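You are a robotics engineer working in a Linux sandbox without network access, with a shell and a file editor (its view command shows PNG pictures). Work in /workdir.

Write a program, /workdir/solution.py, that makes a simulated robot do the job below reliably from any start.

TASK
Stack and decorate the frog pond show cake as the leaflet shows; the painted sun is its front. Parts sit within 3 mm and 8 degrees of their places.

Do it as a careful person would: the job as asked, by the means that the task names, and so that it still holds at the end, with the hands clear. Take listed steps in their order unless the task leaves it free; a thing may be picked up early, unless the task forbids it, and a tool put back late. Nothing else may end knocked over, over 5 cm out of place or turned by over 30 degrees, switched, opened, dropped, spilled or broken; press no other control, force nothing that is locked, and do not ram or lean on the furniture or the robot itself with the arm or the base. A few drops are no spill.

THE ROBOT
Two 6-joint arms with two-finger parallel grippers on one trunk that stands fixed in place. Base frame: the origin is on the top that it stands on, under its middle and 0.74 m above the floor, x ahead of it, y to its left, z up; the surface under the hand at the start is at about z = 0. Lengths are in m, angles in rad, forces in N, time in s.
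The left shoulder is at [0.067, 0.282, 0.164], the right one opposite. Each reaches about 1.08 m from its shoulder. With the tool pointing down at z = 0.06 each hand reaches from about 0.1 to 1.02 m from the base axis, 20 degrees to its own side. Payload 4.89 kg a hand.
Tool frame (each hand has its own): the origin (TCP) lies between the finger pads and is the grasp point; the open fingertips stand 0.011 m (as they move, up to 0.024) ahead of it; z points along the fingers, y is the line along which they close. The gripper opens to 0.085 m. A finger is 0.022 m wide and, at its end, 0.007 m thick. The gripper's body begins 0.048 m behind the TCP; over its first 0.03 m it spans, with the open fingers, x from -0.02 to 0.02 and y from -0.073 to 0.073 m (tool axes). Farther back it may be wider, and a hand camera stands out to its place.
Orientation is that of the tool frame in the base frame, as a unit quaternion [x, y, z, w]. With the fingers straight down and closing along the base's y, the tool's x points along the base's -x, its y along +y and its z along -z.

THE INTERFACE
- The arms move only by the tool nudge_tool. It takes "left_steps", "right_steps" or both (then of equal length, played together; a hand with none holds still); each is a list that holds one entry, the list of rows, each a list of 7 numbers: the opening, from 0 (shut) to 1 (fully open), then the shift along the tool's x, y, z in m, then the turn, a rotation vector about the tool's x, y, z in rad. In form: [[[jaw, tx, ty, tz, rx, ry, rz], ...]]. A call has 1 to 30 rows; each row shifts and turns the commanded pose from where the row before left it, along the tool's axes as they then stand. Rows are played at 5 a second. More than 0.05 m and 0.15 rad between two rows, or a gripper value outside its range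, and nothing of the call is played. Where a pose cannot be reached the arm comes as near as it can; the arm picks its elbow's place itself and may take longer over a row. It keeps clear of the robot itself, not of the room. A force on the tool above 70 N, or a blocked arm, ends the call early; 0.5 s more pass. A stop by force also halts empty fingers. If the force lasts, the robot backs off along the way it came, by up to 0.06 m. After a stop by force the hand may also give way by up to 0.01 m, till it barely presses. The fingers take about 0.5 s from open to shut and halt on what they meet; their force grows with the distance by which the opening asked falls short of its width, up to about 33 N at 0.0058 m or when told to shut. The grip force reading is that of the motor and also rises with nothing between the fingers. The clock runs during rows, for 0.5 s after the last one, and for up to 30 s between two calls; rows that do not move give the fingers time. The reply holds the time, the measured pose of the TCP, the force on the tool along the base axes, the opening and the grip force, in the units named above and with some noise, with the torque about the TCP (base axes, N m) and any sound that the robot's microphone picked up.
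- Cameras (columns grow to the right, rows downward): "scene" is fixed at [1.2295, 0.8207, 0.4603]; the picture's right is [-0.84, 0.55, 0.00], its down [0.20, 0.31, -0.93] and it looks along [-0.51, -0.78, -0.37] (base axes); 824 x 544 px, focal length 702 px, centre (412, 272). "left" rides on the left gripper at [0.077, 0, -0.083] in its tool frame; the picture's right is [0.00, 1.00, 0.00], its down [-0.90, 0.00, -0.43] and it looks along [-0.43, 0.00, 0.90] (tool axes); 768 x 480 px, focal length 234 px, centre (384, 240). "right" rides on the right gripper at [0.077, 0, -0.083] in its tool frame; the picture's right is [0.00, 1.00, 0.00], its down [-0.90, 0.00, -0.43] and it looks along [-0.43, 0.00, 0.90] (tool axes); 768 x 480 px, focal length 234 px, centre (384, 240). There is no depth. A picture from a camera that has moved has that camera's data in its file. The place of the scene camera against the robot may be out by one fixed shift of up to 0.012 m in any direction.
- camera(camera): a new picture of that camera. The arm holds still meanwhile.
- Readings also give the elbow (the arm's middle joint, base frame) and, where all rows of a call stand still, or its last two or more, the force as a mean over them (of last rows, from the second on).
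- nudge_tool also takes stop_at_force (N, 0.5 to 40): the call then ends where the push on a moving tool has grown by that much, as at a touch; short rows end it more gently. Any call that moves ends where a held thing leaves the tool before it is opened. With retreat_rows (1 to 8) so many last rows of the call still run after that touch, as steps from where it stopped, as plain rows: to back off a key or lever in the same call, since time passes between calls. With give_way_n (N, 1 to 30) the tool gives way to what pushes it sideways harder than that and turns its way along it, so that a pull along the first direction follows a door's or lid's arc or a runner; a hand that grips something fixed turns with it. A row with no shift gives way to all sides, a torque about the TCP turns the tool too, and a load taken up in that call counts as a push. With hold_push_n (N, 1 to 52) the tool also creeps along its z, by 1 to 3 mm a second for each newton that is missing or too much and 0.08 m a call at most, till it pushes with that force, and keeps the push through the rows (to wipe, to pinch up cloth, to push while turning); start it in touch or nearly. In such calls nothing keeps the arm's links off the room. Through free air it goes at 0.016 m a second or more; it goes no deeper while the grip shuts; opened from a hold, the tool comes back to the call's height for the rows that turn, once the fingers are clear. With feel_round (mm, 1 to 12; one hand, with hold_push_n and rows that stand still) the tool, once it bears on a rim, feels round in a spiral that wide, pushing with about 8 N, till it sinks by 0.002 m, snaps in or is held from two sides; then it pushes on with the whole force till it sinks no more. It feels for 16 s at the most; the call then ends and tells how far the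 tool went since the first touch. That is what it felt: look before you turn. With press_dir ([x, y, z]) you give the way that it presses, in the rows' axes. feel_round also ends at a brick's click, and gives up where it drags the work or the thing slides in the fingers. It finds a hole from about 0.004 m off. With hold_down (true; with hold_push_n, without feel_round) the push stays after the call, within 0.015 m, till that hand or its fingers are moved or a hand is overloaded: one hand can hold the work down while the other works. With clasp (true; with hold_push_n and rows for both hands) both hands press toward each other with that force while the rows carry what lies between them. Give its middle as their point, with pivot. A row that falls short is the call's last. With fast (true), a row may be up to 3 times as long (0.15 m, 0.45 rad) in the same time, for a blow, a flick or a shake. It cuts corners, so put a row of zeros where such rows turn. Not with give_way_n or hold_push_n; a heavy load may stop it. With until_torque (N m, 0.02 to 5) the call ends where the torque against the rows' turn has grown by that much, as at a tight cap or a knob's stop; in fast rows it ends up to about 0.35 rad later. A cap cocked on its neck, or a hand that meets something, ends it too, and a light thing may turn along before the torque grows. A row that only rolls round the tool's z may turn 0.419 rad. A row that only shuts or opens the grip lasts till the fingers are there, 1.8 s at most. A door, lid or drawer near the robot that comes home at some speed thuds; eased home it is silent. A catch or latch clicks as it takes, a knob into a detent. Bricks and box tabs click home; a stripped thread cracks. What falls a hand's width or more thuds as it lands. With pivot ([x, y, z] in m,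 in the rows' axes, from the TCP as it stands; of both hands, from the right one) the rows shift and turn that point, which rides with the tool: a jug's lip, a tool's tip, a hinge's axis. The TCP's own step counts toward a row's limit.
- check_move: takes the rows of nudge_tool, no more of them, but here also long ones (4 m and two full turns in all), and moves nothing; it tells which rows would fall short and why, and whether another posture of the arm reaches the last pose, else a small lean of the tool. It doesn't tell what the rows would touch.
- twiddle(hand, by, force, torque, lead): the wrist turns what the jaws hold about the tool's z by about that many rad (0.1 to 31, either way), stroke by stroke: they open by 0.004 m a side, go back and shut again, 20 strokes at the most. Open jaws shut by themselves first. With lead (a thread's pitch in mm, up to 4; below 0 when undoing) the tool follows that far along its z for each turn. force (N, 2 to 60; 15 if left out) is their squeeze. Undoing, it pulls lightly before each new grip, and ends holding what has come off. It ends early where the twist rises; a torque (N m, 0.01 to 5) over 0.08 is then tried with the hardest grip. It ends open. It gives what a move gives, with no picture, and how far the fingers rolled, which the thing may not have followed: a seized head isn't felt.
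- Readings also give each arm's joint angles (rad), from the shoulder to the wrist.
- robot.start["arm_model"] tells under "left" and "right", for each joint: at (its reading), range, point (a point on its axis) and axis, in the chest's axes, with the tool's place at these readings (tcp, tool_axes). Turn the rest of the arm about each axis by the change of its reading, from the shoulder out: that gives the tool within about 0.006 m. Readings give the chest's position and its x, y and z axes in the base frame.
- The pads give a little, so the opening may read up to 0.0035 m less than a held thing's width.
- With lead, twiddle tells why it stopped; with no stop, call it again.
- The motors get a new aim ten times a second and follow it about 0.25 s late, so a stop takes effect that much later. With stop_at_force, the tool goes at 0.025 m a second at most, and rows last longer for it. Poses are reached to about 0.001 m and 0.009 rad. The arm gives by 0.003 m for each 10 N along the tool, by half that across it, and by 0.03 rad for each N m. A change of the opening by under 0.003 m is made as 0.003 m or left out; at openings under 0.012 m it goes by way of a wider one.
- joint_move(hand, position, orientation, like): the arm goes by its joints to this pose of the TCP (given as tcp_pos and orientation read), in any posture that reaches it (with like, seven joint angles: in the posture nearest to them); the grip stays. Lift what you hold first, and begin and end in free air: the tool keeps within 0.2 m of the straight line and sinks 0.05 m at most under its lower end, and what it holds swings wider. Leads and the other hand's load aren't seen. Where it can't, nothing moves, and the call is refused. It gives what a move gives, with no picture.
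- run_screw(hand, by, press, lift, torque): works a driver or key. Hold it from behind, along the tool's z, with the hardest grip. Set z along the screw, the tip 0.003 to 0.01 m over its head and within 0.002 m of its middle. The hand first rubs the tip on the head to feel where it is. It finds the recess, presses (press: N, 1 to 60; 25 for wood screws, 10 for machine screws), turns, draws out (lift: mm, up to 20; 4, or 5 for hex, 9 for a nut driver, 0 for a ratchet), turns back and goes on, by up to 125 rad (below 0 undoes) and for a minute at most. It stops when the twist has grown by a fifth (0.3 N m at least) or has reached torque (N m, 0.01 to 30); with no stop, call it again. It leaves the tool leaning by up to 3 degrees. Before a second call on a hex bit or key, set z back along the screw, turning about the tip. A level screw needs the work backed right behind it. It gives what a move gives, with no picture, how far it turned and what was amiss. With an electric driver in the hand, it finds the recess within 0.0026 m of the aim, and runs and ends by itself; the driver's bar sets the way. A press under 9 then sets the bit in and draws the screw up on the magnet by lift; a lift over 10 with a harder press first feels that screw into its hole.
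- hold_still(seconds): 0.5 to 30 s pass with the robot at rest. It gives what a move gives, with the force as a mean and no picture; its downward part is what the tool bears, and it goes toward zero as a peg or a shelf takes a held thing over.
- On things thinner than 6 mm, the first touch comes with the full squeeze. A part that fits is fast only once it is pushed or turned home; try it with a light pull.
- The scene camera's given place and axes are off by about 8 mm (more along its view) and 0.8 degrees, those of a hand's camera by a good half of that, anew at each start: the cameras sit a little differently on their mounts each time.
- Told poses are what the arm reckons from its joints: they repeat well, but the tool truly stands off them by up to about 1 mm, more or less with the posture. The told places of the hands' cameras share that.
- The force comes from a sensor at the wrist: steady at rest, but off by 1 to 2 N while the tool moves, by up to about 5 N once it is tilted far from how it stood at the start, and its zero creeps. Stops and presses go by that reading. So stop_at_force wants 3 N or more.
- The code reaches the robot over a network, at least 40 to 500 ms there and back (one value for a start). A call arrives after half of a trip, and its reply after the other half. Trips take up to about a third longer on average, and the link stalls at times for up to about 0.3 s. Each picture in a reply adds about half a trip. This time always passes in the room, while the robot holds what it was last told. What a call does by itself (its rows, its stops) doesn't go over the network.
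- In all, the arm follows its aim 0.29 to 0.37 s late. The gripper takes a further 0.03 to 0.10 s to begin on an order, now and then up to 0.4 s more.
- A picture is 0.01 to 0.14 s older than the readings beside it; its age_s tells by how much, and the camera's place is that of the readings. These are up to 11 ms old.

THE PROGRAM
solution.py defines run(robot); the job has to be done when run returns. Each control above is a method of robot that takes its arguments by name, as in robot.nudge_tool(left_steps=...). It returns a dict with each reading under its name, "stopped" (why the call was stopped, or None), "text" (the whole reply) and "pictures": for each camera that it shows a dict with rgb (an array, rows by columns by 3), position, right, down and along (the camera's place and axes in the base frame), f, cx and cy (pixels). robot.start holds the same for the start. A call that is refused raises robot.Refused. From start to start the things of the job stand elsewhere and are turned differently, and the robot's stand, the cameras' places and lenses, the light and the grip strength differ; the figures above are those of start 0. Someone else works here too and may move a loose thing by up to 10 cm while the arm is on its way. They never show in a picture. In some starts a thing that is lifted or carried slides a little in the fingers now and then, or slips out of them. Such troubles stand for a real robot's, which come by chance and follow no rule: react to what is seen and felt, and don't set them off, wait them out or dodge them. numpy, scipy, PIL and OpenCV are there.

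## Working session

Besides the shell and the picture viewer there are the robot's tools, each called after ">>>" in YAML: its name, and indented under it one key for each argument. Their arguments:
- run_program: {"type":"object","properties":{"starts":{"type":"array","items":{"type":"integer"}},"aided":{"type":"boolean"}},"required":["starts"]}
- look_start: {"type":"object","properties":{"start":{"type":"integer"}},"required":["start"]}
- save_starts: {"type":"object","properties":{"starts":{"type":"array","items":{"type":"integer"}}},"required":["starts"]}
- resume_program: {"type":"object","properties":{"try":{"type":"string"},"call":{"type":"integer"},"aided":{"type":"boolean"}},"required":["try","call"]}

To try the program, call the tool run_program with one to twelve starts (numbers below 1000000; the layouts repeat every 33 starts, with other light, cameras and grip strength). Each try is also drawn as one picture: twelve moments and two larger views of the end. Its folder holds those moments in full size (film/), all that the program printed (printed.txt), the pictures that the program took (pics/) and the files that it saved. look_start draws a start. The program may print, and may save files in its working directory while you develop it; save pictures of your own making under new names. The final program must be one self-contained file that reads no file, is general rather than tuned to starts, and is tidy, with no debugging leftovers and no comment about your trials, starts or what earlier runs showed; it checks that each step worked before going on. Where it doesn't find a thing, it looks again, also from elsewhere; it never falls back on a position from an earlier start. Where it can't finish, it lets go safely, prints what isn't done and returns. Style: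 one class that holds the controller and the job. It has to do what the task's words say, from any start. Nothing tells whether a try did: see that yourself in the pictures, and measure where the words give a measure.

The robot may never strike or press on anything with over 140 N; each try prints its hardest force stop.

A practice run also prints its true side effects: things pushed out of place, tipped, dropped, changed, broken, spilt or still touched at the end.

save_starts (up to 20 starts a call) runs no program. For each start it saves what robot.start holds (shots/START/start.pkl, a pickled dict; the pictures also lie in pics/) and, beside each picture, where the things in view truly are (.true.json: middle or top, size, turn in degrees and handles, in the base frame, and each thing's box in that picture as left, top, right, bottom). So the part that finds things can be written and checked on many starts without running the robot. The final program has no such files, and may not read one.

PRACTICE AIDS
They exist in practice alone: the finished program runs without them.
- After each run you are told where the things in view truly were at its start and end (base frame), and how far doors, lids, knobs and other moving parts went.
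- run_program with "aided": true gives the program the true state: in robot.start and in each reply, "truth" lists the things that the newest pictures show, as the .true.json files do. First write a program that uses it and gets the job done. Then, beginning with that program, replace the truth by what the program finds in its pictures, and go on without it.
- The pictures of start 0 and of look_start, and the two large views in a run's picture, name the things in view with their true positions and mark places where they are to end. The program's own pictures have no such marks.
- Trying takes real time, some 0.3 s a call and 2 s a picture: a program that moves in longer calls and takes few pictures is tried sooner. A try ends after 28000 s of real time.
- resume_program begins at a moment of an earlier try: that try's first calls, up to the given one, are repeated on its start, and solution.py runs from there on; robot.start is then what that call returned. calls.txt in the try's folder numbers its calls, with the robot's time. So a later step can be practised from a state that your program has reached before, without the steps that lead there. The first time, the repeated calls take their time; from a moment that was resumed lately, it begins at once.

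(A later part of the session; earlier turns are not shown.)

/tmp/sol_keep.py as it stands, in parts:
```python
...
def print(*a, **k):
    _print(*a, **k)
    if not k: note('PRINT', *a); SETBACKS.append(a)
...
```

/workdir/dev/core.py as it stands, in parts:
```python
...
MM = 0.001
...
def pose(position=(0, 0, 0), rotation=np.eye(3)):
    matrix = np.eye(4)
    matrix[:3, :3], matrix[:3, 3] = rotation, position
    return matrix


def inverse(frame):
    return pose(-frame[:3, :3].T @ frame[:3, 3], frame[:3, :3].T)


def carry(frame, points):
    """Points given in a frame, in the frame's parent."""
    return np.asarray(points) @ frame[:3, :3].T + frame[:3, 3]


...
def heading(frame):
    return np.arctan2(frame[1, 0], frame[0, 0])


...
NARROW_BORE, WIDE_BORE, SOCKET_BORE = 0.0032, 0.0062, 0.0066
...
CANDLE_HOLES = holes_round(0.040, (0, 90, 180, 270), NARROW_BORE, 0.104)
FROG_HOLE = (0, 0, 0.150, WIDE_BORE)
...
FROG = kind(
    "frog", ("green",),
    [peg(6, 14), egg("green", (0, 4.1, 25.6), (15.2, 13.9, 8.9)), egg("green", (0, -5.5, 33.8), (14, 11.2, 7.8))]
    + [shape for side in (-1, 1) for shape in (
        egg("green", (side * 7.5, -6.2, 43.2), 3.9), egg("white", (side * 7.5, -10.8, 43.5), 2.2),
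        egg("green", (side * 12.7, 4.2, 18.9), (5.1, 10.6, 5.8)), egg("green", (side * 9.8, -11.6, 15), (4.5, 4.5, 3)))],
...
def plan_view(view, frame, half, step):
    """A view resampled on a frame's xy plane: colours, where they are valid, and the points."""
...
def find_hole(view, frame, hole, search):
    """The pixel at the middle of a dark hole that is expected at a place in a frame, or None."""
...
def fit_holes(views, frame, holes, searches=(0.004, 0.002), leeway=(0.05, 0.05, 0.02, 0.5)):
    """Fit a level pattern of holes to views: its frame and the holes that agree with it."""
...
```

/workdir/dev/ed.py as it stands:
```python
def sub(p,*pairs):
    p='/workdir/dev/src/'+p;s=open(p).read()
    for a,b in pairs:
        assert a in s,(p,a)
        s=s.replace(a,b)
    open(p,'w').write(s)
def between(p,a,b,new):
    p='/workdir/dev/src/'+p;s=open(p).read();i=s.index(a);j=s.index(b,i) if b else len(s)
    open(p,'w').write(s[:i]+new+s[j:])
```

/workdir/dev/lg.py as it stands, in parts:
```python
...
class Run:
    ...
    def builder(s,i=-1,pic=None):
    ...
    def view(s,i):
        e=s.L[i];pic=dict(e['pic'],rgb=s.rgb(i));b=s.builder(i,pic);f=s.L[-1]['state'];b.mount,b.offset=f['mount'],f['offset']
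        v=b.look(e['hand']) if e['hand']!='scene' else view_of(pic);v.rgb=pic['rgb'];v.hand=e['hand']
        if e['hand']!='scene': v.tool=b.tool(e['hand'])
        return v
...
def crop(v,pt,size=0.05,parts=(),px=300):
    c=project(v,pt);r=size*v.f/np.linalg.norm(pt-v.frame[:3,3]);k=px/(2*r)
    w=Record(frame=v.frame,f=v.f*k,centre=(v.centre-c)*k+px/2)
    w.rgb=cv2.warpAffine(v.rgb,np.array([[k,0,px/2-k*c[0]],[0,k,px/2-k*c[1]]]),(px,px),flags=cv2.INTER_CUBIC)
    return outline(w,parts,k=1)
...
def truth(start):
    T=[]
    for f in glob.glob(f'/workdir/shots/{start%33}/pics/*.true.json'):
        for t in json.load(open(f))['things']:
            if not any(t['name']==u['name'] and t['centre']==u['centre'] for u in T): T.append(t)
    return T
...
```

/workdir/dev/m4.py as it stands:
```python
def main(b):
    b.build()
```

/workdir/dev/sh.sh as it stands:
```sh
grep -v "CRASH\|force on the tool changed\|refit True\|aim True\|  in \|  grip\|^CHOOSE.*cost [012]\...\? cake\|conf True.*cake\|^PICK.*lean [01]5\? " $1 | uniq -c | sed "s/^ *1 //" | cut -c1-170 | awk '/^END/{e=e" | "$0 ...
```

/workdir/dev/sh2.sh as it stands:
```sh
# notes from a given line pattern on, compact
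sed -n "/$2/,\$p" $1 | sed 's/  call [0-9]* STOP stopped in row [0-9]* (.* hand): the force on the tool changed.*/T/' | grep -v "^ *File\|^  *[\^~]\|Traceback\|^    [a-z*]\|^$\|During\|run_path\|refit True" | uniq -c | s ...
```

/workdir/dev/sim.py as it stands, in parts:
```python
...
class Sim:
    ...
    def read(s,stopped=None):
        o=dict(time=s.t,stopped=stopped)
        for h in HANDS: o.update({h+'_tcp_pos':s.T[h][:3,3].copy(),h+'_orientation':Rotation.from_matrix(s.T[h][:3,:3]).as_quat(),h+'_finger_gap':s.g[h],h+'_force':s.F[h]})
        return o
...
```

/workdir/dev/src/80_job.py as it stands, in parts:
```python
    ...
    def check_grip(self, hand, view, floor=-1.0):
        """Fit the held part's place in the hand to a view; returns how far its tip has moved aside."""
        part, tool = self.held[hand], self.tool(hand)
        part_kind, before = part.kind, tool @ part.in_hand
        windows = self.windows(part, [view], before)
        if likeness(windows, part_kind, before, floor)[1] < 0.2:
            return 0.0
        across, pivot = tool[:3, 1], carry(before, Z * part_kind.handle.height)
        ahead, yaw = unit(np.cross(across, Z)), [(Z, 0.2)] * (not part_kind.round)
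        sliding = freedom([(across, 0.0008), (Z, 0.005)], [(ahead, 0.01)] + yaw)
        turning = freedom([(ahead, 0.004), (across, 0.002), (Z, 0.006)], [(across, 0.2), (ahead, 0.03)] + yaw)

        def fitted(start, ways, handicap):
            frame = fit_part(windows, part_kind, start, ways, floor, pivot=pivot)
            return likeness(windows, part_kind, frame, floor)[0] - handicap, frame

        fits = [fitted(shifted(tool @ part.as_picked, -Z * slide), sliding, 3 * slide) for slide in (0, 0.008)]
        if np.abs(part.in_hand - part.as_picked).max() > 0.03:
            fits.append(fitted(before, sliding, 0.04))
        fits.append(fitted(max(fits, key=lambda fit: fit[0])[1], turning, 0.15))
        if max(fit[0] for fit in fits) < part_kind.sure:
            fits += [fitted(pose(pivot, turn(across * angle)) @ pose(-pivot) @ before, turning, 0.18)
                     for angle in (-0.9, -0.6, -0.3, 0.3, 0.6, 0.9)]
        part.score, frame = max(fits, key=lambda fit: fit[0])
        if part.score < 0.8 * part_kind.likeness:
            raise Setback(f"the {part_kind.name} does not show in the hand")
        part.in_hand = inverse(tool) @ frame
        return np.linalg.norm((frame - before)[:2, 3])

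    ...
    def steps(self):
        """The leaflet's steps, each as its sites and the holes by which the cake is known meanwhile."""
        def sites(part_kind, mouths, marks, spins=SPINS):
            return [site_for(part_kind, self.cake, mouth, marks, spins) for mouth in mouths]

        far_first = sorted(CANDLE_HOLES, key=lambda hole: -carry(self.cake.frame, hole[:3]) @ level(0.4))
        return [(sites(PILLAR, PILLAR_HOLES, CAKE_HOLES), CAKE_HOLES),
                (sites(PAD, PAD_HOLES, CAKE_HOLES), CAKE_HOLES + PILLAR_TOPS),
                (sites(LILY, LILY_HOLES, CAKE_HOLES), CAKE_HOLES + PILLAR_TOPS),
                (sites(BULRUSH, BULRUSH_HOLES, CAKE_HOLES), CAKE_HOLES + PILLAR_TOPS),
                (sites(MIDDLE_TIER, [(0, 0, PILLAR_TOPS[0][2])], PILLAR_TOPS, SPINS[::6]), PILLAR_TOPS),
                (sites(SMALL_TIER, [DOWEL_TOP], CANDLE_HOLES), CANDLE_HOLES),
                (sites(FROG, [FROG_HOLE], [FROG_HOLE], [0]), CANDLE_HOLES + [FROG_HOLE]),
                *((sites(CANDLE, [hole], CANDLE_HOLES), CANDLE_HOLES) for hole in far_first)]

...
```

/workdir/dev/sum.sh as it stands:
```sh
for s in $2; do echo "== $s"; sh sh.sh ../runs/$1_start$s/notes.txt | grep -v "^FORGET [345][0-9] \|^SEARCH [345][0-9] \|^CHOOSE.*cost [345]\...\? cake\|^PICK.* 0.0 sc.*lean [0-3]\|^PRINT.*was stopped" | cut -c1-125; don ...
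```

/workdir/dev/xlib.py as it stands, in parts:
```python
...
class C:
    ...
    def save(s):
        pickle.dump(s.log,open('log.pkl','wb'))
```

>>> run_program:
  starts: [164,100,106,90,92,97,85,93]

```text
start 164: the program ran to its end; ended at 1141 s after 521 calls; force stops 0; side effects: none; picture: runs/026_start164/film.png
truly, at the start (base frame, m): show cake base middle [0.587, 0.038, 0.041], turned 7.0 degrees; middle cake tier middle [0.55, -0.412, 0.047], turned 143.0 degrees; small cake tier middle [0.745, -0.375, 0.023], turned 133.0 degrees; cake candle middle [0.636, -0.233, 0.043], turned 75.0 degrees; cake candle middle [0.65, -0.181, 0.043], turned 75.0 degrees; cake candle middle [0.584, -0.22, 0.043], turned 75.0 degrees; cake candle middle [0.598, -0.167, 0.043], turned 75.0 degrees; cake pillar middle [0.775, -0.246, 0.034], turned 154.0 degrees; cake pillar middle [0.76, -0.01, 0.034], turned -173.0 degrees; cake pillar middle [0.637, -0.307, 0.034], turned -1.0 degrees; cake pillar middle [0.756, -0.139, 0.034], turned -116.0 degrees; sugar lily pad middle [0.569, 0.472, 0.014], turned -53.0 degrees; sugar lily pad middle [0.762, 0.079, 0.014], turned 54.0 degrees; sugar lily pad middle [0.782, 0.207, 0.014], turned 33.0 degrees; sugar water lily middle [0.699, 0.455, 0.018], turned 111.0 degrees; sugar water lily middle [0.41, 0.033, 0.018], turned 114.0 degrees
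truly, at the end (base frame, m): show cake base middle [0.587, 0.038, 0.041], turned 7.0 degrees; middle cake tier middle [0.588, 0.038, 0.171], turned 7.0 degrees; small cake tier middle [0.588, 0.039, 0.209], turned 128.0 degrees; cake candle middle [0.627, 0.043, 0.204], turned 53.0 degrees; cake candle middle [0.593, -0.002, 0.204], turned 112.0 degrees; cake candle middle [0.583, 0.077, 0.204], turned 113.0 degrees; cake candle middle [0.548, 0.033, 0.204], turned 52.0 degrees; cake pillar middle [0.563, 0.007, 0.098], turned 161.0 degrees; cake pillar middle [0.556, 0.062, 0.098], turned -180.0 degrees; cake pillar middle [0.618, 0.014, 0.098], turned -8.0 degrees; cake pillar middle [0.612, 0.069, 0.098], turned -125.0 degrees; sugar lily pad middle [0.664, 0.047, 0.078], turned -47.0 degrees; sugar lily pad middle [0.531, -0.014, 0.078], turned 45.0 degrees; sugar lily pad middle [0.62, -0.032, 0.078], turned 87.0 degrees; sugar water lily middle [0.654, 0.0, 0.082], turned 44.0 degrees; sugar water lily middle [0.572, -0.038, 0.082], turned 61.0 degrees
setback: the small tier is not where it was
setback: the place for the frog does not show

start 100: the program ran to its end; ended at 1107 s after 501 calls; force stops 0; side effects: none; picture: runs/026_start100/film.png
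truly, at the start (base frame, m): show cake base middle [0.651, 0.05, 0.041], turned -5.0 degrees; middle cake tier middle [0.652, -0.385, 0.047], turned 19.0 degrees; small cake tier middle [0.763, -0.16, 0.023], turned 139.0 degrees; cake candle middle [0.673, -0.184, 0.043], turned 88.0 degrees; cake candle middle [0.675, -0.13, 0.043], turned 88.0 degrees; cake candle middle [0.619, -0.182, 0.043], turned 88.0 degrees; cake candle middle [0.621, -0.128, 0.043], turned 88.0 degrees; cake pillar middle [0.468, -0.271, 0.034], turned -59.0 degrees; cake pillar middle [0.75, -0.24, 0.034], turned 156.0 degrees; cake pillar middle [0.544, -0.237, 0.034], turned 176.0 degrees; cake pillar middle [0.396, 0.113, 0.034], turned -129.0 degrees; sugar lily pad middle [0.353, 0.419, 0.014], turned -124.0 degrees; sugar lily pad middle [0.458, 0.233, 0.014], turned -128.0 degrees; sugar lily pad middle [0.775, 0.359, 0.009], turned -176.0 degrees; sugar water lily middle [0.43, 0.461, 0.018], turned 71.0 degrees; sugar water lily middle [0.683, 0.406, 0.01], turned -82.0 degrees
truly, at the end (base frame, m): show cake base middle [0.651, 0.05, 0.041], turned -5.0 degrees; middle cake tier middle [0.652, 0.049, 0.171], turned 175.0 degrees; small cake tier middle [0.653, 0.049, 0.209], turned 134.0 degrees; cake candle middle [0.692, 0.044, 0.204], turned 37.0 degrees; cake candle middle [0.649, 0.009, 0.204], turned 112.0 degrees; cake candle middle [0.656, 0.089, 0.204], turned 88.0 degrees; cake candle middle [0.613, 0.052, 0.204], turned 52.0 degrees; cake pillar middle [0.621, 0.024, 0.098], turned -64.0 degrees; cake pillar middle [0.677, 0.019, 0.098], turned 151.0 degrees; cake pillar middle [0.626, 0.08, 0.098], turned 171.0 degrees; cake pillar middle [0.682, 0.075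, 0.098], turned -126.0 degrees; sugar lily pad middle [0.669, -0.025, 0.078], turned -100.0 degrees; sugar lily pad middle [0.586, 0.01, 0.078], turned -133.0 degrees; sugar lily pad middle [0.728, 0.043, 0.078], turned 63.0 degrees; sugar water lily middle [0.621, -0.022, 0.082], turned 126.0 degrees; sugar water lily middle [0.575, 0.056, 0.082], turned -63.0 degrees

start 106: the program ran to its end; ended at 1078 s after 488 calls; force stops 0; side effects: none; picture: runs/026_start106/film.png
truly, at the start (base frame, m): show cake base middle [0.585, 0.055, 0.041], turned 90.0 degrees; middle cake tier middle [0.435, -0.286, 0.047], turned -52.0 degrees; small cake tier middle [0.749, -0.381, 0.023], turned 111.0 degrees; cake candle middle [0.723, -0.187, 0.043], turned 88.0 degrees; cake candle middle [0.725, -0.133, 0.043], turned 88.0 degrees; cake candle middle [0.669, -0.185, 0.043], turned 88.0 degrees; cake candle middle [0.671, -0.131, 0.043], turned 88.0 degrees; cake pillar middle [0.41, 0.142, 0.034], turned 16.0 degrees; cake pillar middle [0.772, -0.065, 0.034], turned -106.0 degrees; cake pillar middle [0.779, -0.283, 0.034], turned -108.0 degrees; cake pillar middle [0.436, -0.083, 0.034], turned -104.0 degrees; sugar lily pad middle [0.778, 0.297, 0.014], turned 11.0 degrees; sugar lily pad middle [0.593, 0.48, 0.014], turned 155.0 degrees; sugar lily pad middle [0.747, 0.369, 0.014], turned -33.0 degrees; sugar water lily middle [0.661, 0.464, 0.018], turned -30.0 degrees; sugar water lily middle [0.741, 0.013, 0.018], turned 171.0 degrees
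truly, at the end (base frame, m): show cake base middle [0.585, 0.055, 0.041], turned 90.0 degrees; middle cake tier middle [0.585, 0.055, 0.171], turned -91.0 degrees; small cake tier middle [0.585, 0.056, 0.209], turned 110.0 degrees; cake candle middle [0.625, 0.054, 0.204], turned 58.0 degrees; cake candle middle [0.585, 0.015, 0.204], turned 118.0 degrees; cake candle middle [0.586, 0.095, 0.204], turned 117.0 degrees; cake candle middle [0.545, 0.056, 0.204], turned 57.0 degrees; cake pillar middle [0.557, 0.083, 0.098], turned 16.0 degrees; cake pillar middle [0.614, 0.083, 0.098], turned -106.0 degrees; cake pillar middle [0.613, 0.027, 0.098], turned -108.0 degrees; cake pillar middle [0.557, 0.027, 0.098], turned -104.0 degrees; sugar lily pad middle [0.658, 0.079, 0.078], turned 56.0 degrees; sugar lily pad middle [0.63, -0.008, 0.078], turned 170.0 degrees; sugar lily pad middle [0.585, 0.132, 0.078], turned -17.0 degrees; sugar water lily middle [0.63, 0.118, 0.082], turned -29.0 degrees; sugar water lily middle [0.585, -0.022, 0.082], turned -173.0 degrees

start 90: the program ran to its end; ended at 1198 s after 500 calls; force stops 0; side effects: none; picture: runs/026_start90/film.png
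truly, at the start (base frame, m): show cake base middle [0.616, 0.06, 0.041], turned 165.0 degrees; middle cake tier middle [0.448, -0.418, 0.047], turned -65.0 degrees; small cake tier middle [0.776, -0.203, 0.023], turned -65.0 degrees; cake candle middle [0.678, -0.224, 0.043], turned 79.0 degrees; cake candle middle [0.689, -0.171, 0.043], turned 79.0 degrees; cake candle middle [0.625, -0.213, 0.043], turned 79.0 degrees; cake candle middle [0.636, -0.16, 0.043], turned 79.0 degrees; cake pillar middle [0.636, -0.406, 0.034], turned -94.0 degrees; cake pillar middle [0.53, -0.315, 0.034], turned 110.0 degrees; cake pillar middle [0.777, -0.334, 0.034], turned 5.0 degrees; cake pillar middle [0.449, -0.216, 0.034], turned 151.0 degrees; sugar lily pad middle [0.382, 0.353, 0.014], turned -27.0 degrees; sugar lily pad middle [0.756, 0.405, 0.014], turned 33.0 degrees; sugar lily pad middle [0.773, 0.322, 0.014], turned -151.0 degrees; sugar water lily middle [0.618, 0.49, 0.018], turned 95.0 degrees; sugar water lily middle [0.437, 0.185, 0.018], turned 79.0 degrees
truly, at the end (base frame, m): show cake base middle [0.616, 0.06, 0.041], turned 165.0 degrees; middle cake tier middle [0.616, 0.061, 0.171], turned 74.0 degrees; small cake tier middle [0.616, 0.061, 0.209], turned -67.0 degrees; cake candle middle [0.655, 0.05, 0.204], turned 33.0 degrees; cake candle middle [0.605, 0.022, 0.204], turned 94.0 degrees; cake candle middle [0.628, 0.099, 0.204], turned 93.0 degrees; cake candle middle [0.577, 0.071, 0.204], turned 33.0 degrees; cake pillar middle [0.636, 0.025, 0.098], turned -50.0 degrees; cake pillar middle [0.65, 0.08, 0.098], turned 83.0 degrees; cake pillar middle [0.582, 0.04, 0.098], turned 5.0 degrees; cake pillar middle [0.597, 0.094, 0.098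], turned 151.0 degrees; sugar lily pad middle [0.612, 0.137, 0.078], turned -12.0 degrees; sugar lily pad middle [0.542, 0.08, 0.078], turned -41.0 degrees; sugar lily pad middle [0.687, 0.088, 0.078], turned -166.0 degrees; sugar water lily middle [0.567, 0.12, 0.082], turned 5.0 degrees; sugar water lily middle [0.658, 0.125, 0.082], turned -12.0 degrees

start 92: the program ran to its end; ended at 1306 s after 510 calls; force stops 0; side effects: none; picture: runs/026_start92/film.png
truly, at the start (base frame, m): show cake base middle [0.631, 0.075, 0.041], turned -85.0 degrees; middle cake tier middle [0.458, -0.398, 0.047], turned -154.0 degrees; small cake tier middle [0.701, -0.279, 0.023], turned 143.0 degrees; cake candle middle [0.676, -0.187, 0.043], turned 90.0 degrees; cake candle middle [0.676, -0.133, 0.043], turned 90.0 degrees; cake candle middle [0.622, -0.187, 0.043], turned 90.0 degrees; cake candle middle [0.622, -0.133, 0.043], turned 90.0 degrees; cake pillar middle [0.446, -0.169, 0.034], turned 63.0 degrees; cake pillar middle [0.718, -0.348, 0.034], turned -167.0 degrees; cake pillar middle [0.469, -0.068, 0.034], turned 172.0 degrees; cake pillar middle [0.785, -0.118, 0.034], turned 159.0 degrees; sugar lily pad middle [0.767, 0.251, 0.014], turned -11.0 degrees; sugar lily pad middle [0.427, 0.272, 0.014], turned -158.0 degrees; sugar lily pad middle [0.632, 0.506, 0.014], turned 108.0 degrees; sugar water lily middle [0.769, 0.306, 0.018], turned 167.0 degrees; sugar water lily middle [0.382, 0.403, 0.018], turned 171.0 degrees
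truly, at the end (base frame, m): show cake base middle [0.631, 0.075, 0.041], turned -85.0 degrees; middle cake tier middle [0.632, 0.074, 0.171], turned 95.0 degrees; small cake tier middle [0.632, 0.074, 0.209], turned 147.0 degrees; cake candle middle [0.672, 0.078, 0.204], turned 64.0 degrees; cake candle middle [0.592, 0.071, 0.204], turned 66.0 degrees; cake candle middle [0.629, 0.114, 0.204], turned 125.0 degrees; cake candle middle [0.636, 0.034, 0.204], turned 125.0 degrees; cake pillar middle [0.662, 0.049, 0.098], turned 68.0 degrees; cake pillar middle [0.606, 0.044, 0.098], turned -162.0 degrees; cake pillar middle [0.602, 0.1, 0.098], turned 176.0 degrees; cake pillar middle [0.657, 0.105, 0.098], turned 164.0 degrees; sugar lily pad middle [0.56, 0.045, 0.078], turned -5.0 degrees; sugar lily pad middle [0.581, 0.133, 0.078], turned 117.0 degrees; sugar lily pad middle [0.638, -0.001, 0.078], turned 99.0 degrees; sugar water lily middle [0.591, 0.009, 0.082], turned -102.0 degrees; sugar water lily middle [0.625, 0.152, 0.082], turned 140.0 degrees
setback: the water lily is not where it was

start 97: the program ran to its end; ended at 1108 s after 470 calls; force stops 0; side effects: none; picture: runs/026_start97/film.png
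truly, at the start (base frame, m): show cake base middle [0.607, 0.063, 0.041], turned 83.0 degrees; middle cake tier middle [0.524, -0.348, 0.047], turned -168.0 degrees; small cake tier middle [0.766, -0.178, 0.023], turned 95.0 degrees; cake candle middle [0.662, -0.221, 0.043], turned 95.0 degrees; cake candle middle [0.657, -0.167, 0.043], turned 95.0 degrees; cake candle middle [0.608, -0.226, 0.043], turned 95.0 degrees; cake candle middle [0.604, -0.172, 0.043], turned 95.0 degrees; cake pillar middle [0.413, -0.156, 0.034], turned 106.0 degrees; cake pillar middle [0.415, -0.267, 0.034], turned -59.0 degrees; cake pillar middle [0.438, -0.078, 0.034], turned 81.0 degrees; cake pillar middle [0.543, -0.144, 0.04], turned -35.0 degrees; sugar lily pad middle [0.783, 0.027, 0.014], turned 29.0 degrees; sugar lily pad middle [0.366, 0.324, 0.014], turned -127.0 degrees; sugar lily pad middle [0.782, 0.135, 0.014], turned 25.0 degrees; sugar water lily middle [0.411, 0.197, 0.018], turned 96.0 degrees; sugar water lily middle [0.772, 0.232, 0.018], turned 43.0 degrees
truly, at the end (base frame, m): show cake base middle [0.607, 0.063, 0.041], turned 83.0 degrees; middle cake tier middle [0.607, 0.064, 0.171], turned -97.0 degrees; small cake tier middle [0.607, 0.065, 0.209], turned 132.0 degrees; cake candle middle [0.612, 0.104, 0.204], turned 12.0 degrees; cake candle middle [0.567, 0.069, 0.204], turned 89.0 degrees; cake candle middle [0.646, 0.06, 0.204], turned 42.0 degrees; cake candle middle [0.602, 0.024, 0.204], turned 119.0 degrees; cake pillar middle [0.632, 0.033, 0.098], turned 99.0 degrees; cake pillar middle [0.576, 0.039, 0.098], turned -66.0 degrees; cake pillar middle [0.638, 0.088, 0.098], turned 72.0 degrees; cake pillar middle [0.583, 0.095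, 0.098], turned -43.0 degrees; sugar lily pad middle [0.683, 0.078, 0.078], turned 22.0 degrees; sugar lily pad middle [0.616, 0.14, 0.078], turned -145.0 degrees; sugar lily pad middle [0.645, -0.004, 0.078], turned -56.0 degrees; sugar water lily middle [0.678, 0.031, 0.082], turned 104.0 degrees; sugar water lily middle [0.599, -0.014, 0.082], turned 20.0 degrees

start 85: the program ran to its end; ended at 1184 s after 496 calls; force stops 0; side effects: none; picture: runs/026_start85/film.png
truly, at the start (base frame, m): show cake base middle [0.786, 0.035, 0.041], turned 89.0 degrees; middle cake tier middle [0.679, -0.287, 0.047], turned -94.0 degrees; small cake tier middle [0.915, -0.266, 0.023], turned 143.0 degrees; cake candle middle [0.855, -0.183, 0.043], turned 89.0 degrees; cake candle middle [0.856, -0.129, 0.043], turned 89.0 degrees; cake candle middle [0.801, -0.182, 0.043], turned 89.0 degrees; cake candle middle [0.802, -0.128, 0.043], turned 89.0 degrees; cake pillar middle [0.962, -0.174, 0.034], turned 49.0 degrees; cake pillar middle [0.62, 0.172, 0.034], turned -35.0 degrees; cake pillar middle [0.583, -0.217, 0.034], turned -10.0 degrees; cake pillar middle [0.638, -0.152, 0.034], turned 133.0 degrees; sugar lily pad middle [0.976, 0.054, 0.014], turned -157.0 degrees; sugar lily pad middle [0.633, 0.284, 0.014], turned -90.0 degrees; sugar lily pad middle [0.597, 0.38, 0.014], turned -131.0 degrees; sugar water lily middle [0.962, 0.314, 0.018], turned 40.0 degrees; sugar water lily middle [0.972, 0.466, 0.018], turned 101.0 degrees
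truly, at the end (base frame, m): show cake base middle [0.786, 0.035, 0.041], turned 89.0 degrees; middle cake tier middle [0.786, 0.036, 0.171], turned -90.0 degrees; small cake tier middle [0.787, 0.036, 0.209], turned 148.0 degrees; cake candle middle [0.827, 0.036, 0.204], turned 104.0 degrees; cake candle middle [0.746, 0.036, 0.204], turned 44.0 degrees; cake candle middle [0.786, 0.076, 0.204], turned 14.0 degrees; cake pillar middle [0.814, 0.007, 0.098], turned 50.0 degrees; cake pillar middle [0.814, 0.063, 0.098], turned -35.0 degrees; cake pillar middle [0.758, 0.007, 0.098], turned -10.0 degrees; cake pillar middle [0.758, 0.063, 0.098], turned 133.0 degrees; sugar lily pad middle [0.83, -0.028, 0.078], turned -135.0 degrees; sugar lily pad middle [0.786, 0.111, 0.078], turned -107.0 degrees; sugar lily pad middle [0.859, 0.057, 0.078], turned -177.0 degrees; sugar water lily middle [0.859, 0.01, 0.082], turned 42.0 degrees; sugar water lily middle [0.832, 0.097, 0.082], turned 28.0 degrees; sugar frog middle [0.787, 0.037, 0.243], turned 93.0 degrees

start 93: the program ran to its end; ended at 1265 s after 476 calls; force stops 0; side effects: none; picture: runs/026_start93/film.png
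truly, at the start (base frame, m): show cake base middle [0.794, 0.003, 0.041], turned 3.0 degrees; middle cake tier middle [0.911, -0.439, 0.047], turned 107.0 degrees; small cake tier middle [1.008, -0.224, 0.023], turned 45.0 degrees; cake candle middle [0.831, -0.242, 0.043], turned 87.0 degrees; cake candle middle [0.834, -0.188, 0.043], turned 87.0 degrees; cake candle middle [0.777, -0.239, 0.043], turned 87.0 degrees; cake candle middle [0.78, -0.185, 0.043], turned 87.0 degrees; cake pillar middle [0.676, -0.43, 0.034], turned 96.0 degrees; cake pillar middle [0.639, -0.128, 0.034], turned -96.0 degrees; cake pillar middle [0.788, -0.344, 0.034], turned 97.0 degrees; cake pillar middle [0.903, -0.293, 0.034], turned -49.0 degrees; sugar lily pad middle [0.96, 0.168, 0.014], turned 143.0 degrees; sugar lily pad middle [0.971, -0.007, 0.014], turned -97.0 degrees; sugar lily pad middle [0.799, 0.378, 0.021], turned -66.0 degrees; sugar water lily middle [0.716, 0.418, 0.018], turned -121.0 degrees; sugar water lily middle [0.947, 0.26, 0.018], turned 33.0 degrees
truly, at the end (base frame, m): show cake base middle [0.794, 0.002, 0.041], turned 3.0 degrees; middle cake tier middle [0.793, 0.003, 0.171], turned -177.0 degrees; small cake tier middle [0.793, 0.003, 0.209], turned 48.0 degrees; cake candle middle [0.832, 0.005, 0.204], turned 21.0 degrees; cake candle middle [0.795, -0.036, 0.204], turned 134.0 degrees; cake candle middle [0.791, 0.044, 0.204], turned 119.0 degrees; cake candle middle [0.752, 0.001, 0.204], turned 59.0 degrees; cake pillar middle [0.767, -0.027, 0.098], turned 99.0 degrees; cake pillar middle [0.82, 0.032, 0.098], turned -93.0 degrees; cake pillar middle [0.764, 0.029, 0.098], turned 98.0 degrees; cake pillar middle [0.823, -0.024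, 0.098], turned -47.0 degrees; sugar lily pad middle [0.734, -0.046, 0.078], turned 147.0 degrees; sugar lily pad middle [0.822, -0.069, 0.078], turned -25.0 degrees; sugar lily pad middle [0.87, 0.007, 0.078], turned -17.0 degrees; sugar water lily middle [0.858, -0.039, 0.082], turned -163.0 degrees; sugar water lily middle [0.717, -0.001, 0.082], turned 66.0 degrees
```

```bash
cd /workdir/dev; sh sum.sh 026 "164 100 106 90 92 97 85 93" | grep -v "^PICK.* 0.0 sc"; ls ../runs/026_start85/film; for s in 164 85; do sh sh2.sh ../runs/026_start$s/notes.txt "CHOOSE left frog" 12; done
```

```text
== 164
CHOOSE left water lily [704.9 455.2  -0.1] 9.7 cost 7.81 cake cpu 112
      2 FORGET 357 pic80 small tier [ 747.  -374.5    0. ] 0.97
PRINT setback: the small tier is not where it was
SEARCH 362 pic82 missing [] t 748
      3   aim False [0. 0. 0.]
PRINT setback: the place for the frog does not show
      2   aim False [0. 0. 0.]
cpu 186 sim 1141.4 calls 521 pics 114

== 100
      2 NOPLAN
CHOOSE left lily pad [766.8 349.7   1.5] 57.0 cost 9.94 cake cpu 82
UNBLOCK left fine  9.9 cpu 82
PICK 180-190 pic48 left lily pad [766.7 349.7   1.5] 57.0 sc 0.88 lean 50 spin 90 gap 29.9 Fz 1.3
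cpu 183 sim 1106.6 calls 501 pics 107

== 106
CHOOSE right lily pad [780.1 297.    0.8] 3.0 cost 7.99 cake cpu 56
      3 NOPLAN
LEAFLET left [ 0.0295 -0.0264  0.    ] [ 10.9 -26.4   0. ] -3.8 0.0030117849924955753
UNBLOCK left   2.5 cpu 127
cpu 222 sim 1078.4 calls 488 pics 106

== 90
      3 NOPLAN
LEAFLET left [ 0.0314 -0.0241  0.    ] [ 11.5 -23.4   0. ] -3.6 0.002475458137679548
UNBLOCK left   2.8 cpu 193
cpu 299 sim 1197.7 calls 500 pics 107

== 92
      2 FORGET 228 pic52 water lily [769.6 304.9   0. ] 0.81
PRINT setback: the water lily is not where it was
FORGET 237 pic56 water lily [786.5 375.3  -8.7] 0.54
SEARCH 237 pic56 missing [] t 603
      3 NOPLAN
LEAFLET left [ 0.0302 -0.0256  0.    ] [ 12.8 -25.    0. ] -4.0 0.0020218720187771266
UNBLOCK left   4.3 cpu 138
PICK 270-281 pic65 left water lily [793.4 393.9   1.4] 65.0 sc 0.68 lean 30 spin 90 gap 27.9 Fz 1.8
cpu 187 sim 1305.3 calls 510 pics 110

== 97
cpu 203 sim 1107.5 calls 470 pics 104

== 85
      2 NOPLAN
UNBLOCK right fine  4.6 cpu 86
CHOOSE left water lily [878.9 406.6  12.2] 85.7 cost 6.52 cake cpu 107
PICK 223-236 pic60 left water lily [878.9 407.1  14. ] 90.0 sc 0.67 lean 60 spin 90 gap 27.2 Fz -0.4
  aim False [0. 0. 0.]
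cpu 198 sim 1184.2 calls 496 pics 114

== 93
      5 NOPLAN
CHOOSE left lily pad [970.7  -7.9   0. ] 0.0 cost 7.67 cake cpu 110
LEAFLET left [ 0.0545 -0.0318  0.    ] [ 24.6 -25.8   0. ] -7.4 0.000649263712052317
CHOOSE left lily pad [970.7  -7.9   0. ] 0.0 cost 10.03 cake cpu 112
UNBLOCK left   10.0 cpu 112
cpu 213 sim 1265.0 calls 476 pics 105

00_0s.png
01_39s.png
02_68s.png
03_150s.png
04_214s.png
05_273s.png
06_384s.png
07_479s.png
08_659s.png
09_907s.png
10_1022s.png
11_1184s.png
CHOOSE left frog [764.5 441.6  -1.4] 1.0 cost 4.55 cake cpu 131
PICK 384-397 pic88 left frog [763.4 440.9   0. ] 0.0 sc 0.93 lean 60 spin -90 gap 35.7 Fz -2.3
  grip pic89 [ 1.1  1.1 -0.7] [ 0.1  0.  -0.2] sc 0.95
      3   aim False [0. 0. 0.]
PRINT setback: the place for the frog does not show
  grip pic92 [-0.  -0.1  0. ] [-0.7  0.   0.4] sc 0.95
      2   aim False [0. 0. 0.]
  aim True [0.3 0.8 0. ]
  grip pic95 [ 1.  -0.2 -0.5] [-0. -0. -0.] sc 0.94
  in [-0.5  0.1  5. ] F [-0.2 -0.6  0.3] calls 6
  conf True pic96 0.95 [ 0.2 -0.2  0.1] cake t 951
CHOOSE right candle [ 638.2 -231.9   12.7] 1.7 cost 0.36 cake cpu 154
CHOOSE left frog [963.7 231.4  -0.7] 2.6 cost 1.36 cake cpu 126
PICK 382-391 pic92 left frog [963.2 230.1   0. ] 0.0 sc 0.93 lean 30 spin 30 gap 35.2 Fz -0.5
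  grip pic93 [0.3 0.3 0.5] [ 1.2 -0.   1.9] sc 0.92
  aim True [-0.1  0.5  0. ]
  in [-0.1 -0.7 -0.4] F [ 0.5 -0.   3.1] calls 6
  conf True pic94 0.92 [-0.1  0.   0.2] cake t 924
CHOOSE right candle [ 854.  -182.7   12.3] 0.7 cost 2.64 cake cpu 132
PICK 402-414 pic96 right candle [ 854.1 -183.3   11.6] 0.0 sc 0.68 lean 15 spin 90 gap 10.0 Fz -0.4
  grip pic97 [-0.1  0.5 -0.4] [-0.1 -0.   0. ] sc 0.62
  aim True [-0.1 -0.4 -0. ]
  in [ 0.7  0.3 -0.1] F [0.  0.5 3.6] calls 6
  conf True pic100 0.71 [-0.  0.  0.] cake t 990
```

```bash
cd /workdir/dev; cat > f6.py <<'E'
from lg import *
import re
for name in sys.argv[1:]:
    try: r=Run(name)
    except Exception as e: continue
    txt=open(r.dir+'/notes.txt').read()
    ms=list(re.finditer(r'PICK \S+ pic(\d+) \w+ frog.*lean (\S+) spin (\S+) gap (\S+).*\n  grip pic\d+ \[[^\]]*\] (\[[^\]]*\])',txt))
    if not ms: continue
    m=ms[-1];b=r.builder(-1);p=[p for p in b.parts if p.kind is FROG]
    if not p: continue
    off=np.degrees(heading(inverse(b.cake.frame)@p[0].frame))
    b0=r.builder(int(ms[0][1])+1);p0=[p for p in b0.parts if p.kind is FROG][0]
    T=[t for t in truth(int(name.split('start')[1])) if 'frog' in t['name']]
    ty=[v for k,v in T[0].items() if 'turn' in k or 'yaw' in k][0] if T else np.nan
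    print(name,'final est %.1f'%off,'lean',m[2],'spin',m[3],'gap',m[4],m[5],'pick est-true %.1f'%((np.degrees(heading(p0.frame))-ty+180)%360-180),'moved %.0f'%(np.linalg.norm(p0.frame[:2,3]-T[0]['centre'][:2])*1e3 if T else -1))
E
python f6.py $(cd ../runs; ls -d 026* 025* 022* 019* 018* 017*)
```

```text
017_start52 final est -1.1 lean 30 spin 45 gap 34.3 [-0.8 -0.  -1.6] pick est-true nan moved -1
017_start57 final est -1.5 lean 0 spin -150 gap 34.3 [-0.1  0.  -0.8] pick est-true nan moved -1
017_start60 final est -1.0 lean 15 spin 60 gap 34.7 [-0.4 -0.  -1.4] pick est-true nan moved -1
017_start67 final est 2.9 lean 0 spin -75 gap 33.5 [0.  0.  2.5] pick est-true nan moved -1
017_start73 final est 0.1 lean 45 spin -60 gap 35.5 [-0.5  0.   0.4] pick est-true nan moved -1
018_start53 final est -1.1 lean 15 spin 0 gap 35.6 [-0.4 -0.  -1.9] pick est-true nan moved -1
018_start54 final est 1.7 lean 0 spin 60 gap 35.4 [-0.1  0.   1. ] pick est-true nan moved -1
018_start56 final est 1.6 lean 0 spin 90 gap 35.7 [ 0.   0.  -0.3] pick est-true nan moved -1
018_start58 final est -1.0 lean 15 spin 150 gap 35.2 [ 0.6 -0.   1.3] pick est-true nan moved -1
018_start59 final est -0.9 lean 0 spin 45 gap 33.9 [-0. -0. -0.] pick est-true nan moved -1
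019_start61 final est 2.5 lean 0 spin 30 gap 35.6 [-0.  -0.   2.6] pick est-true nan moved -1
019_start63 final est -0.1 lean 0 spin -150 gap 34.8 [-0.2  0.  -0.3] pick est-true nan moved -1
019_start64 final est 0.2 lean 0 spin -90 gap 34.8 [-0.1 -0.   1.1] pick est-true nan moved -1
019_start66 final est -2.0 lean 0 spin 105 gap 34.3 [ 0.3 -0.  -1.5] pick est-true nan moved -1
022_start69 final est 1.4 lean 0 spin -45 gap 34.0 [ 0.  -0.   1.6] pick est-true nan moved -1
022_start70 final est 0.7 lean 0 spin -30 gap 35.3 [-0.1 -0.   1.2] pick est-true nan moved -1
022_start88 final est 3.5 lean 15 spin 30 gap 35.1 [ 0.3 -0.   1. ] pick est-true nan moved -1
022_start95 final est 1.0 lean 15 spin 15 gap 34.4 [-0.3  0.   0.9] pick est-true nan moved -1
025_start101 final est 0.9 lean 0 spin -90 gap 35.7 [ 0. -0.  1.] pick est-true nan moved -1
025_start71 final est 1.4 lean 30 spin 60 gap 35.5 [ 0.1 -0.   0.1] pick est-true nan moved -1
025_start72 final est -1.5 lean 0 spin 60 gap 35.2 [-0.   0.  -1.8] pick est-true nan moved -1
025_start74 final est 0.2 lean 15 spin -150 gap 35.7 [0.1 0.  0.5] pick est-true nan moved -1
025_start75 final est -2.3 lean 15 spin 0 gap 35.2 [-0.6  0.  -2.4] pick est-true nan moved -1
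025_start76 final est -0.0 lean 0 spin -165 gap 34.0 [0. 0. 0.] pick est-true nan moved -1
025_start77 final est -1.8 lean 60 spin 47 gap 34.4 [-1.5 -0.  -0.9] pick est-true nan moved -1
026_start100 final est 0.9 lean 0 spin -75 gap 34.1 [0.1 0.  0.4] pick est-true nan moved -1
026_start106 final est 2.1 lean 15 spin 105 gap 34.3 [ 0.1 -0.   0.4] pick est-true nan moved -1
026_start164 final est 0.2 lean 60 spin -90 gap 35.7 [ 0.1  0.  -0.2] pick est-true nan moved -1
026_start85 final est 2.4 lean 30 spin 30 gap 35.2 [ 1.2 -0.   1.9] pick est-true nan moved -1
026_start90 final est 0.0 lean 0 spin -150 gap 35.6 [-0.6  0.  -0.3] pick est-true nan moved -1
026_start92 final est -3.7 lean 0 spin 45 gap 34.3 [ 0.  -0.  -2.3] pick est-true nan moved -1
026_start93 final est -2.6 lean 15 spin 90 gap 35.4 [-1.2  0.  -4.6] pick est-true nan moved -1
026_start97 final est 2.5 lean 0 spin -90 gap 34.7 [-0.2 -0.   3.4] pick est-true nan moved -1
```

```bash
cd /workdir/dev; cat > f7.py <<'E'
from lg import *
r=Run(sys.argv[1]);ims=[]
for i in map(int,sys.argv[2:]):
    v=r.view(i);b=r.builder(i);pt=carry(b.cake.frame,FROG_HOLE[:3])
    im=crop(v,pt,0.04,[],180).copy();cv2.circle(im,(90,90),2,(0,255,0),-1)
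    size, step = WIDE_BORE + 0.004 + 2 * MM, 0.3 * MM
    colour, valid, points = plan_view(v, b.cake.frame @ pose(FROG_HOLE[:3]), (size, size), step)
    br=colour[...,2];g=np.percentile(br,75)
    m=cv2.resize(np.dstack([(br<0.66*g)*255,np.clip(br/g*200,0,255),valid*128]).astype(np.uint8),(180,180))
    print(i,valid.all(),(br<0.66*g).sum()*step**2/(np.pi*WIDE_BORE**2),find_hole(v,b.cake.frame,FROG_HOLE,0.004))
    ims.append(np.vstack([im,m]))
Image.fromarray(np.hstack(ims)).save('/workdir/v/a.png')
E
python f7.py 026_start164 89 90 91 92 93 94
```

```text
89 True 2.3766420508223143 None
90 True 0.7057635691842996 None
91 True 0.6893677946097965 None
92 True 2.281248453297932 None
93 True 0.7020372567810035 None
94 True 1.0456032603649126 [385.1367  62.9447]
```

View /workdir/v/a.png

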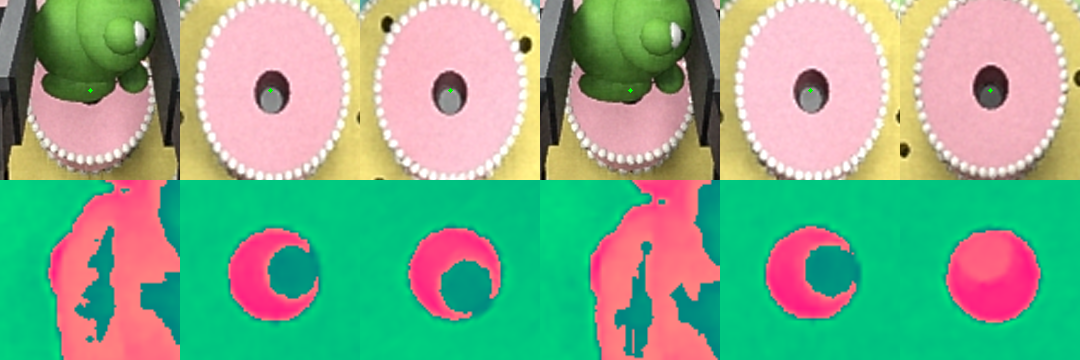

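```bash
cd /workdir/dev; cat > p.py <<'E'
from ed import *
sub('80_job.py',
('(sites(FROG, [FROG_HOLE], [FROG_HOLE], [0]), CANDLE_HOLES + [FROG_HOLE]),','(sites(FROG, [FROG_HOLE], CANDLE_HOLES + [FROG_HOLE], [0]), CANDLE_HOLES + [FROG_HOLE]),'),
('[(ahead, 0.01)] + yaw)','[(ahead, 0.01)])'))
E
python p.py; sh mk.sh m4.py; sh sh2.sh ../runs/026_start164/notes.txt "CHOOSE right small" 9; cat > f8.py <<'E'
from lg import *
import re
for name in sys.argv[1:]:
    r=Run(name);txt=open(r.dir+'/notes.txt').read()
    for m in re.finditer(r'PICK \S+ pic(\d+) \w+ frog.*\n  grip pic(\d+)',txt):
        i=int(m[2]);b=r.builder(i);v=r.view(i);o=[]
        for marks in ([FROG_HOLE],CANDLE_HOLES,CANDLE_HOLES+[FROG_HOLE]):
            f,found=fit_holes([v],b.cake.frame,marks,leeway=(0.004, 0.004, 0.0002, 0.003))
            o.append(f'{len(found)} {((f-b.cake.frame)[:2,3]*1e3).round(1)}')
        print(name,*o,sep=' | ')
E
python f8.py $(cd ../runs; ls -d 026* 025_start7* 022*)
```

```text
CHOOSE right small tier [ 746.7 -373.7   -0.5] 1.5 cost 0.36 cake cpu 126
      2 FORGET 357 pic80 small tier [ 747.  -374.5    0. ] 0.97
PRINT setback: the small tier is not where it was
SEARCH 362 pic82 missing [] t 748
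CHOOSE right small tier [ 673.9 -386.     0.3] 1.5 cost 0.6 cake cpu 127
PICK 362-373 pic84 right small tier [ 675.2 -386.5    0. ] 0.0 sc 0.96 lean 15 spin -180 gap 54.9 Fz -1.2
  grip pic85 [ 0.1  0.2 -0.4] [-0.  0. -0.] sc 0.95
  aim True [ 0.3 -0.1 -0. ]
  in [0.1 0.2 0.2] F [-0.6  0.3  4. ] calls 6
022_start69 | 0 [0. 0.] | 0 [0. 0.] | 0 [0. 0.]
022_start69 | 1 [ 1.3 -0.2] | 2 [ 0.6 -0.2] | 3 [ 0.8 -0.2]
022_start70 | 1 [0.5 0.1] | 2 [ 0.5 -0.9] | 3 [ 0.5 -0.5]
022_start88 | 1 [-0.   0.1] | 2 [0.  0.1] | 3 [0.  0.1]
022_start95 | 0 [0. 0.] | 3 [0.1 0.1] | 3 [0.1 0.1]
025_start71 | 1 [1.3 0.4] | 2 [0.6 0.4] | 3 [0.7 0.3]
025_start72 | 1 [ 0.1 -0.3] | 2 [0.2 0.2] | 3 [0.2 0. ]
025_start74 | 1 [0. 1.] | 2 [0.  0.3] | 3 [0.1 0.4]
025_start75 | 1 [ 1.4 -0.4] | 3 [ 0.8 -0.2] | 4 [ 0.9 -0.3]
025_start76 | 1 [0.6 0.9] | 3 [0.4 0.5] | 4 [0.5 0.6]
025_start77 | 1 [ 1.6 -0.2] | 2 [ 0.8 -0.3] | 3 [ 0.8 -0.2]
026_start100 | 1 [0.6 0.7] | 3 [0.5 0.6] | 4 [0.5 0.6]
026_start106 | 1 [-0.3  0.8] | 3 [0.1 0.7] | 4 [-0.   0.7]
026_start164 | 0 [0. 0.] | 0 [0. 0.] | 0 [0. 0.]
026_start85 | 1 [-0.1  0.5] | 2 [-0.4  0.1] | 3 [-0.5  0.2]
026_start90 | 1 [0.1 0.8] | 2 [0.1 0.3] | 3 [0.2 0.4]
026_start92 | 1 [-0.1  0. ] | 2 [-0.2  0.3] | 3 [-0.1  0.2]
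026_start93 | 1 [0.5 0.6] | 3 [0.4 0.1] | 4 [0.4 0.2]
026_start97 | 1 [0.2 0.1] | 3 [-0.2 -0.4] | 4 [-0.1 -0.3]
```

```bash
cd /workdir/dev; awk 'length>120{print FILENAME":"FNR": "length}' src/*.py; python -m pyflakes core.py 2>&1 | head; python - <<'E'
import ast,re,collections
s=open('core.py').read();t=ast.parse(s)
names=[]
for n in ast.walk(t):
    if isinstance(n,(ast.FunctionDef,ast.ClassDef)): names.append(n.name)
for n in t.body:
    if isinstance(n,ast.Assign):
        for x in n.targets:
            names+=[y.id for y in ast.walk(x) if isinstance(y,ast.Name)]
for n in set(names):
    if len(re.findall(r'\b'+n+r'\b',s))<2: print('unused',n)
# unused locals
for f in ast.walk(t):
    if isinstance(f,ast.FunctionDef):
        st={n.id for n in ast.walk(f) if isinstance(n,ast.Name) and isinstance(n.ctx,ast.Store)}|{a.arg for a in f.args.args}
        ld={n.id for n in ast.walk(f) if isinstance(n,ast.Name) and isinstance(n.ctx,ast.Load)}
        u=st-ld-{'_','self'}
        if u: print(f.name,u)
print([f.name for f in ast.walk(t) if isinstance(f,ast.FunctionDef) and not ast.get_docstring(f)])
E
grep -n -B3 -A1 "^# -----\|^    # -----" core.py | grep -v "^--" | cut -c1-70 | head -90
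```

```text
src/30_models.py:72: 122
src/30_models.py:141: 121
src/40_vision.py:150: 122
src/40_vision.py:263: 125
src/50_parts.py:184: 122
src/60_motion.py:217: 122
src/70_survey.py:34: 124
src/70_survey.py:64: 128
src/70_survey.py:123: 121
src/75_watch.py:91: 129
src/80_job.py:9: 121
src/80_job.py:112: 121
src/80_job.py:219: 124
src/80_job.py:343: 123
src/80_job.py:387: 124
python3.13: No module named pyflakes
unused __init__
unused run
['unit', 'angle_between', 'pose', 'inverse', 'shifted', 'heading', 'pointing_down', 'ring', 'balls_at', 'chain', 'within_limits', 'gripper_balls', 'peg', 'kinds_showing', 'hull_of', 'upright', 'spun', 'hover_pose', 'chroma_of', 'project', 'opened', 'hole_misses', 'lens', 'shrunk', 'any_way', 'run', 'misses', 'moved', 'misfit', '__init__', 'tool', 'gap', 'force', 'ground_of', 'hand_balls', 'shift', 'set_opening', 'follow', 'parking', 'look_round', 'adopt', 'loose', 'known', 'forget', 'windows', 'holds', 'release', 'put_back', 'resting', 'slab', 'room', 'fitted', 'fitted', 'cost', 'sites']
21-OPEN = 0.085
22-
23-
24:# ---------------------------------------------------------------- 
25-
178-    return np.column_stack([np.linspace(start, end, count), np.ful
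179-
180-
181:# ----------------------------------------------------------------
182-
336-    return np.vstack([bunched(np.column_stack([points, np.full(len
337-
338-
339:# ----------------------------------------------------------------
340-
593-PECKS = np.vstack([np.zeros(3), ring(0.0017, 0, 6), ring(0.0033, 0
594-
595-
596:# ----------------------------------------------------------------
597-
871-    return None
872-
873-
874:# ----------------------------------------------------------------
875-
1072-    return [point for weight, point in sorted(found, key=lambda i
1073-
1074-
1075:# ---------------------------------------------------------------
1076-
1100-        self.unseen = 0
1101-        self.fine = False
1102-
1103:    # -----------------------------------------------------------
1104-
1122-        view.free = cv2.erode(view.free, np.ones((5, 5)))
1123-        return view
1124-
1125:    # -----------------------------------------------------------
1126-
1202-        joints = joints_for(hand, tool, slack=True)
1203-        self.mishaps[hand] += [joints[:count]] if joints is not N
1204-
1205:    # -----------------------------------------------------------
1206-
1348-        self.travel(hand, tool)
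1349-        return [self.look(hand)]
1350-
1351:    # -----------------------------------------------------------
1352-
1548-                carry(part.frame, Z * part.kind.seen_at)):
1549-            self.parts.append(Record(**vars(part), placed=False))
1550-
1551:    # -----------------------------------------------------------
1552-
1686-            part.frame = frame
1687-        return len(found) >= 3
1688-
1689:    # -----------------------------------------------------------
1690-
1825-                return best
1826-        return None
1827-
1828:    # -----------------------------------------------------------
1829-
1927-                leaflet.frame, leaflet.doubt = seen.frame, seen.d
1928-                break
1929-
1930:    # -----------------------------------------------------------
1931-
1997-        part.in_hand = inverse(tool) @ frame
1998-        return np.linalg.norm((frame - before)[:2, 3])
1999-
2000:    # -----------------------------------------------------------
2001-
2139-                views += self.look_at(hand, carry(seat, part_kind
2140-        self.forget(part)
2141-
2142:    # -----------------------------------------------------------
2143-
2174-            self.set_down(hand, self.picked_at)
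2175-            self.forget(part)
2176-
2177:    # -----------------------------------------------------------
2178-
```

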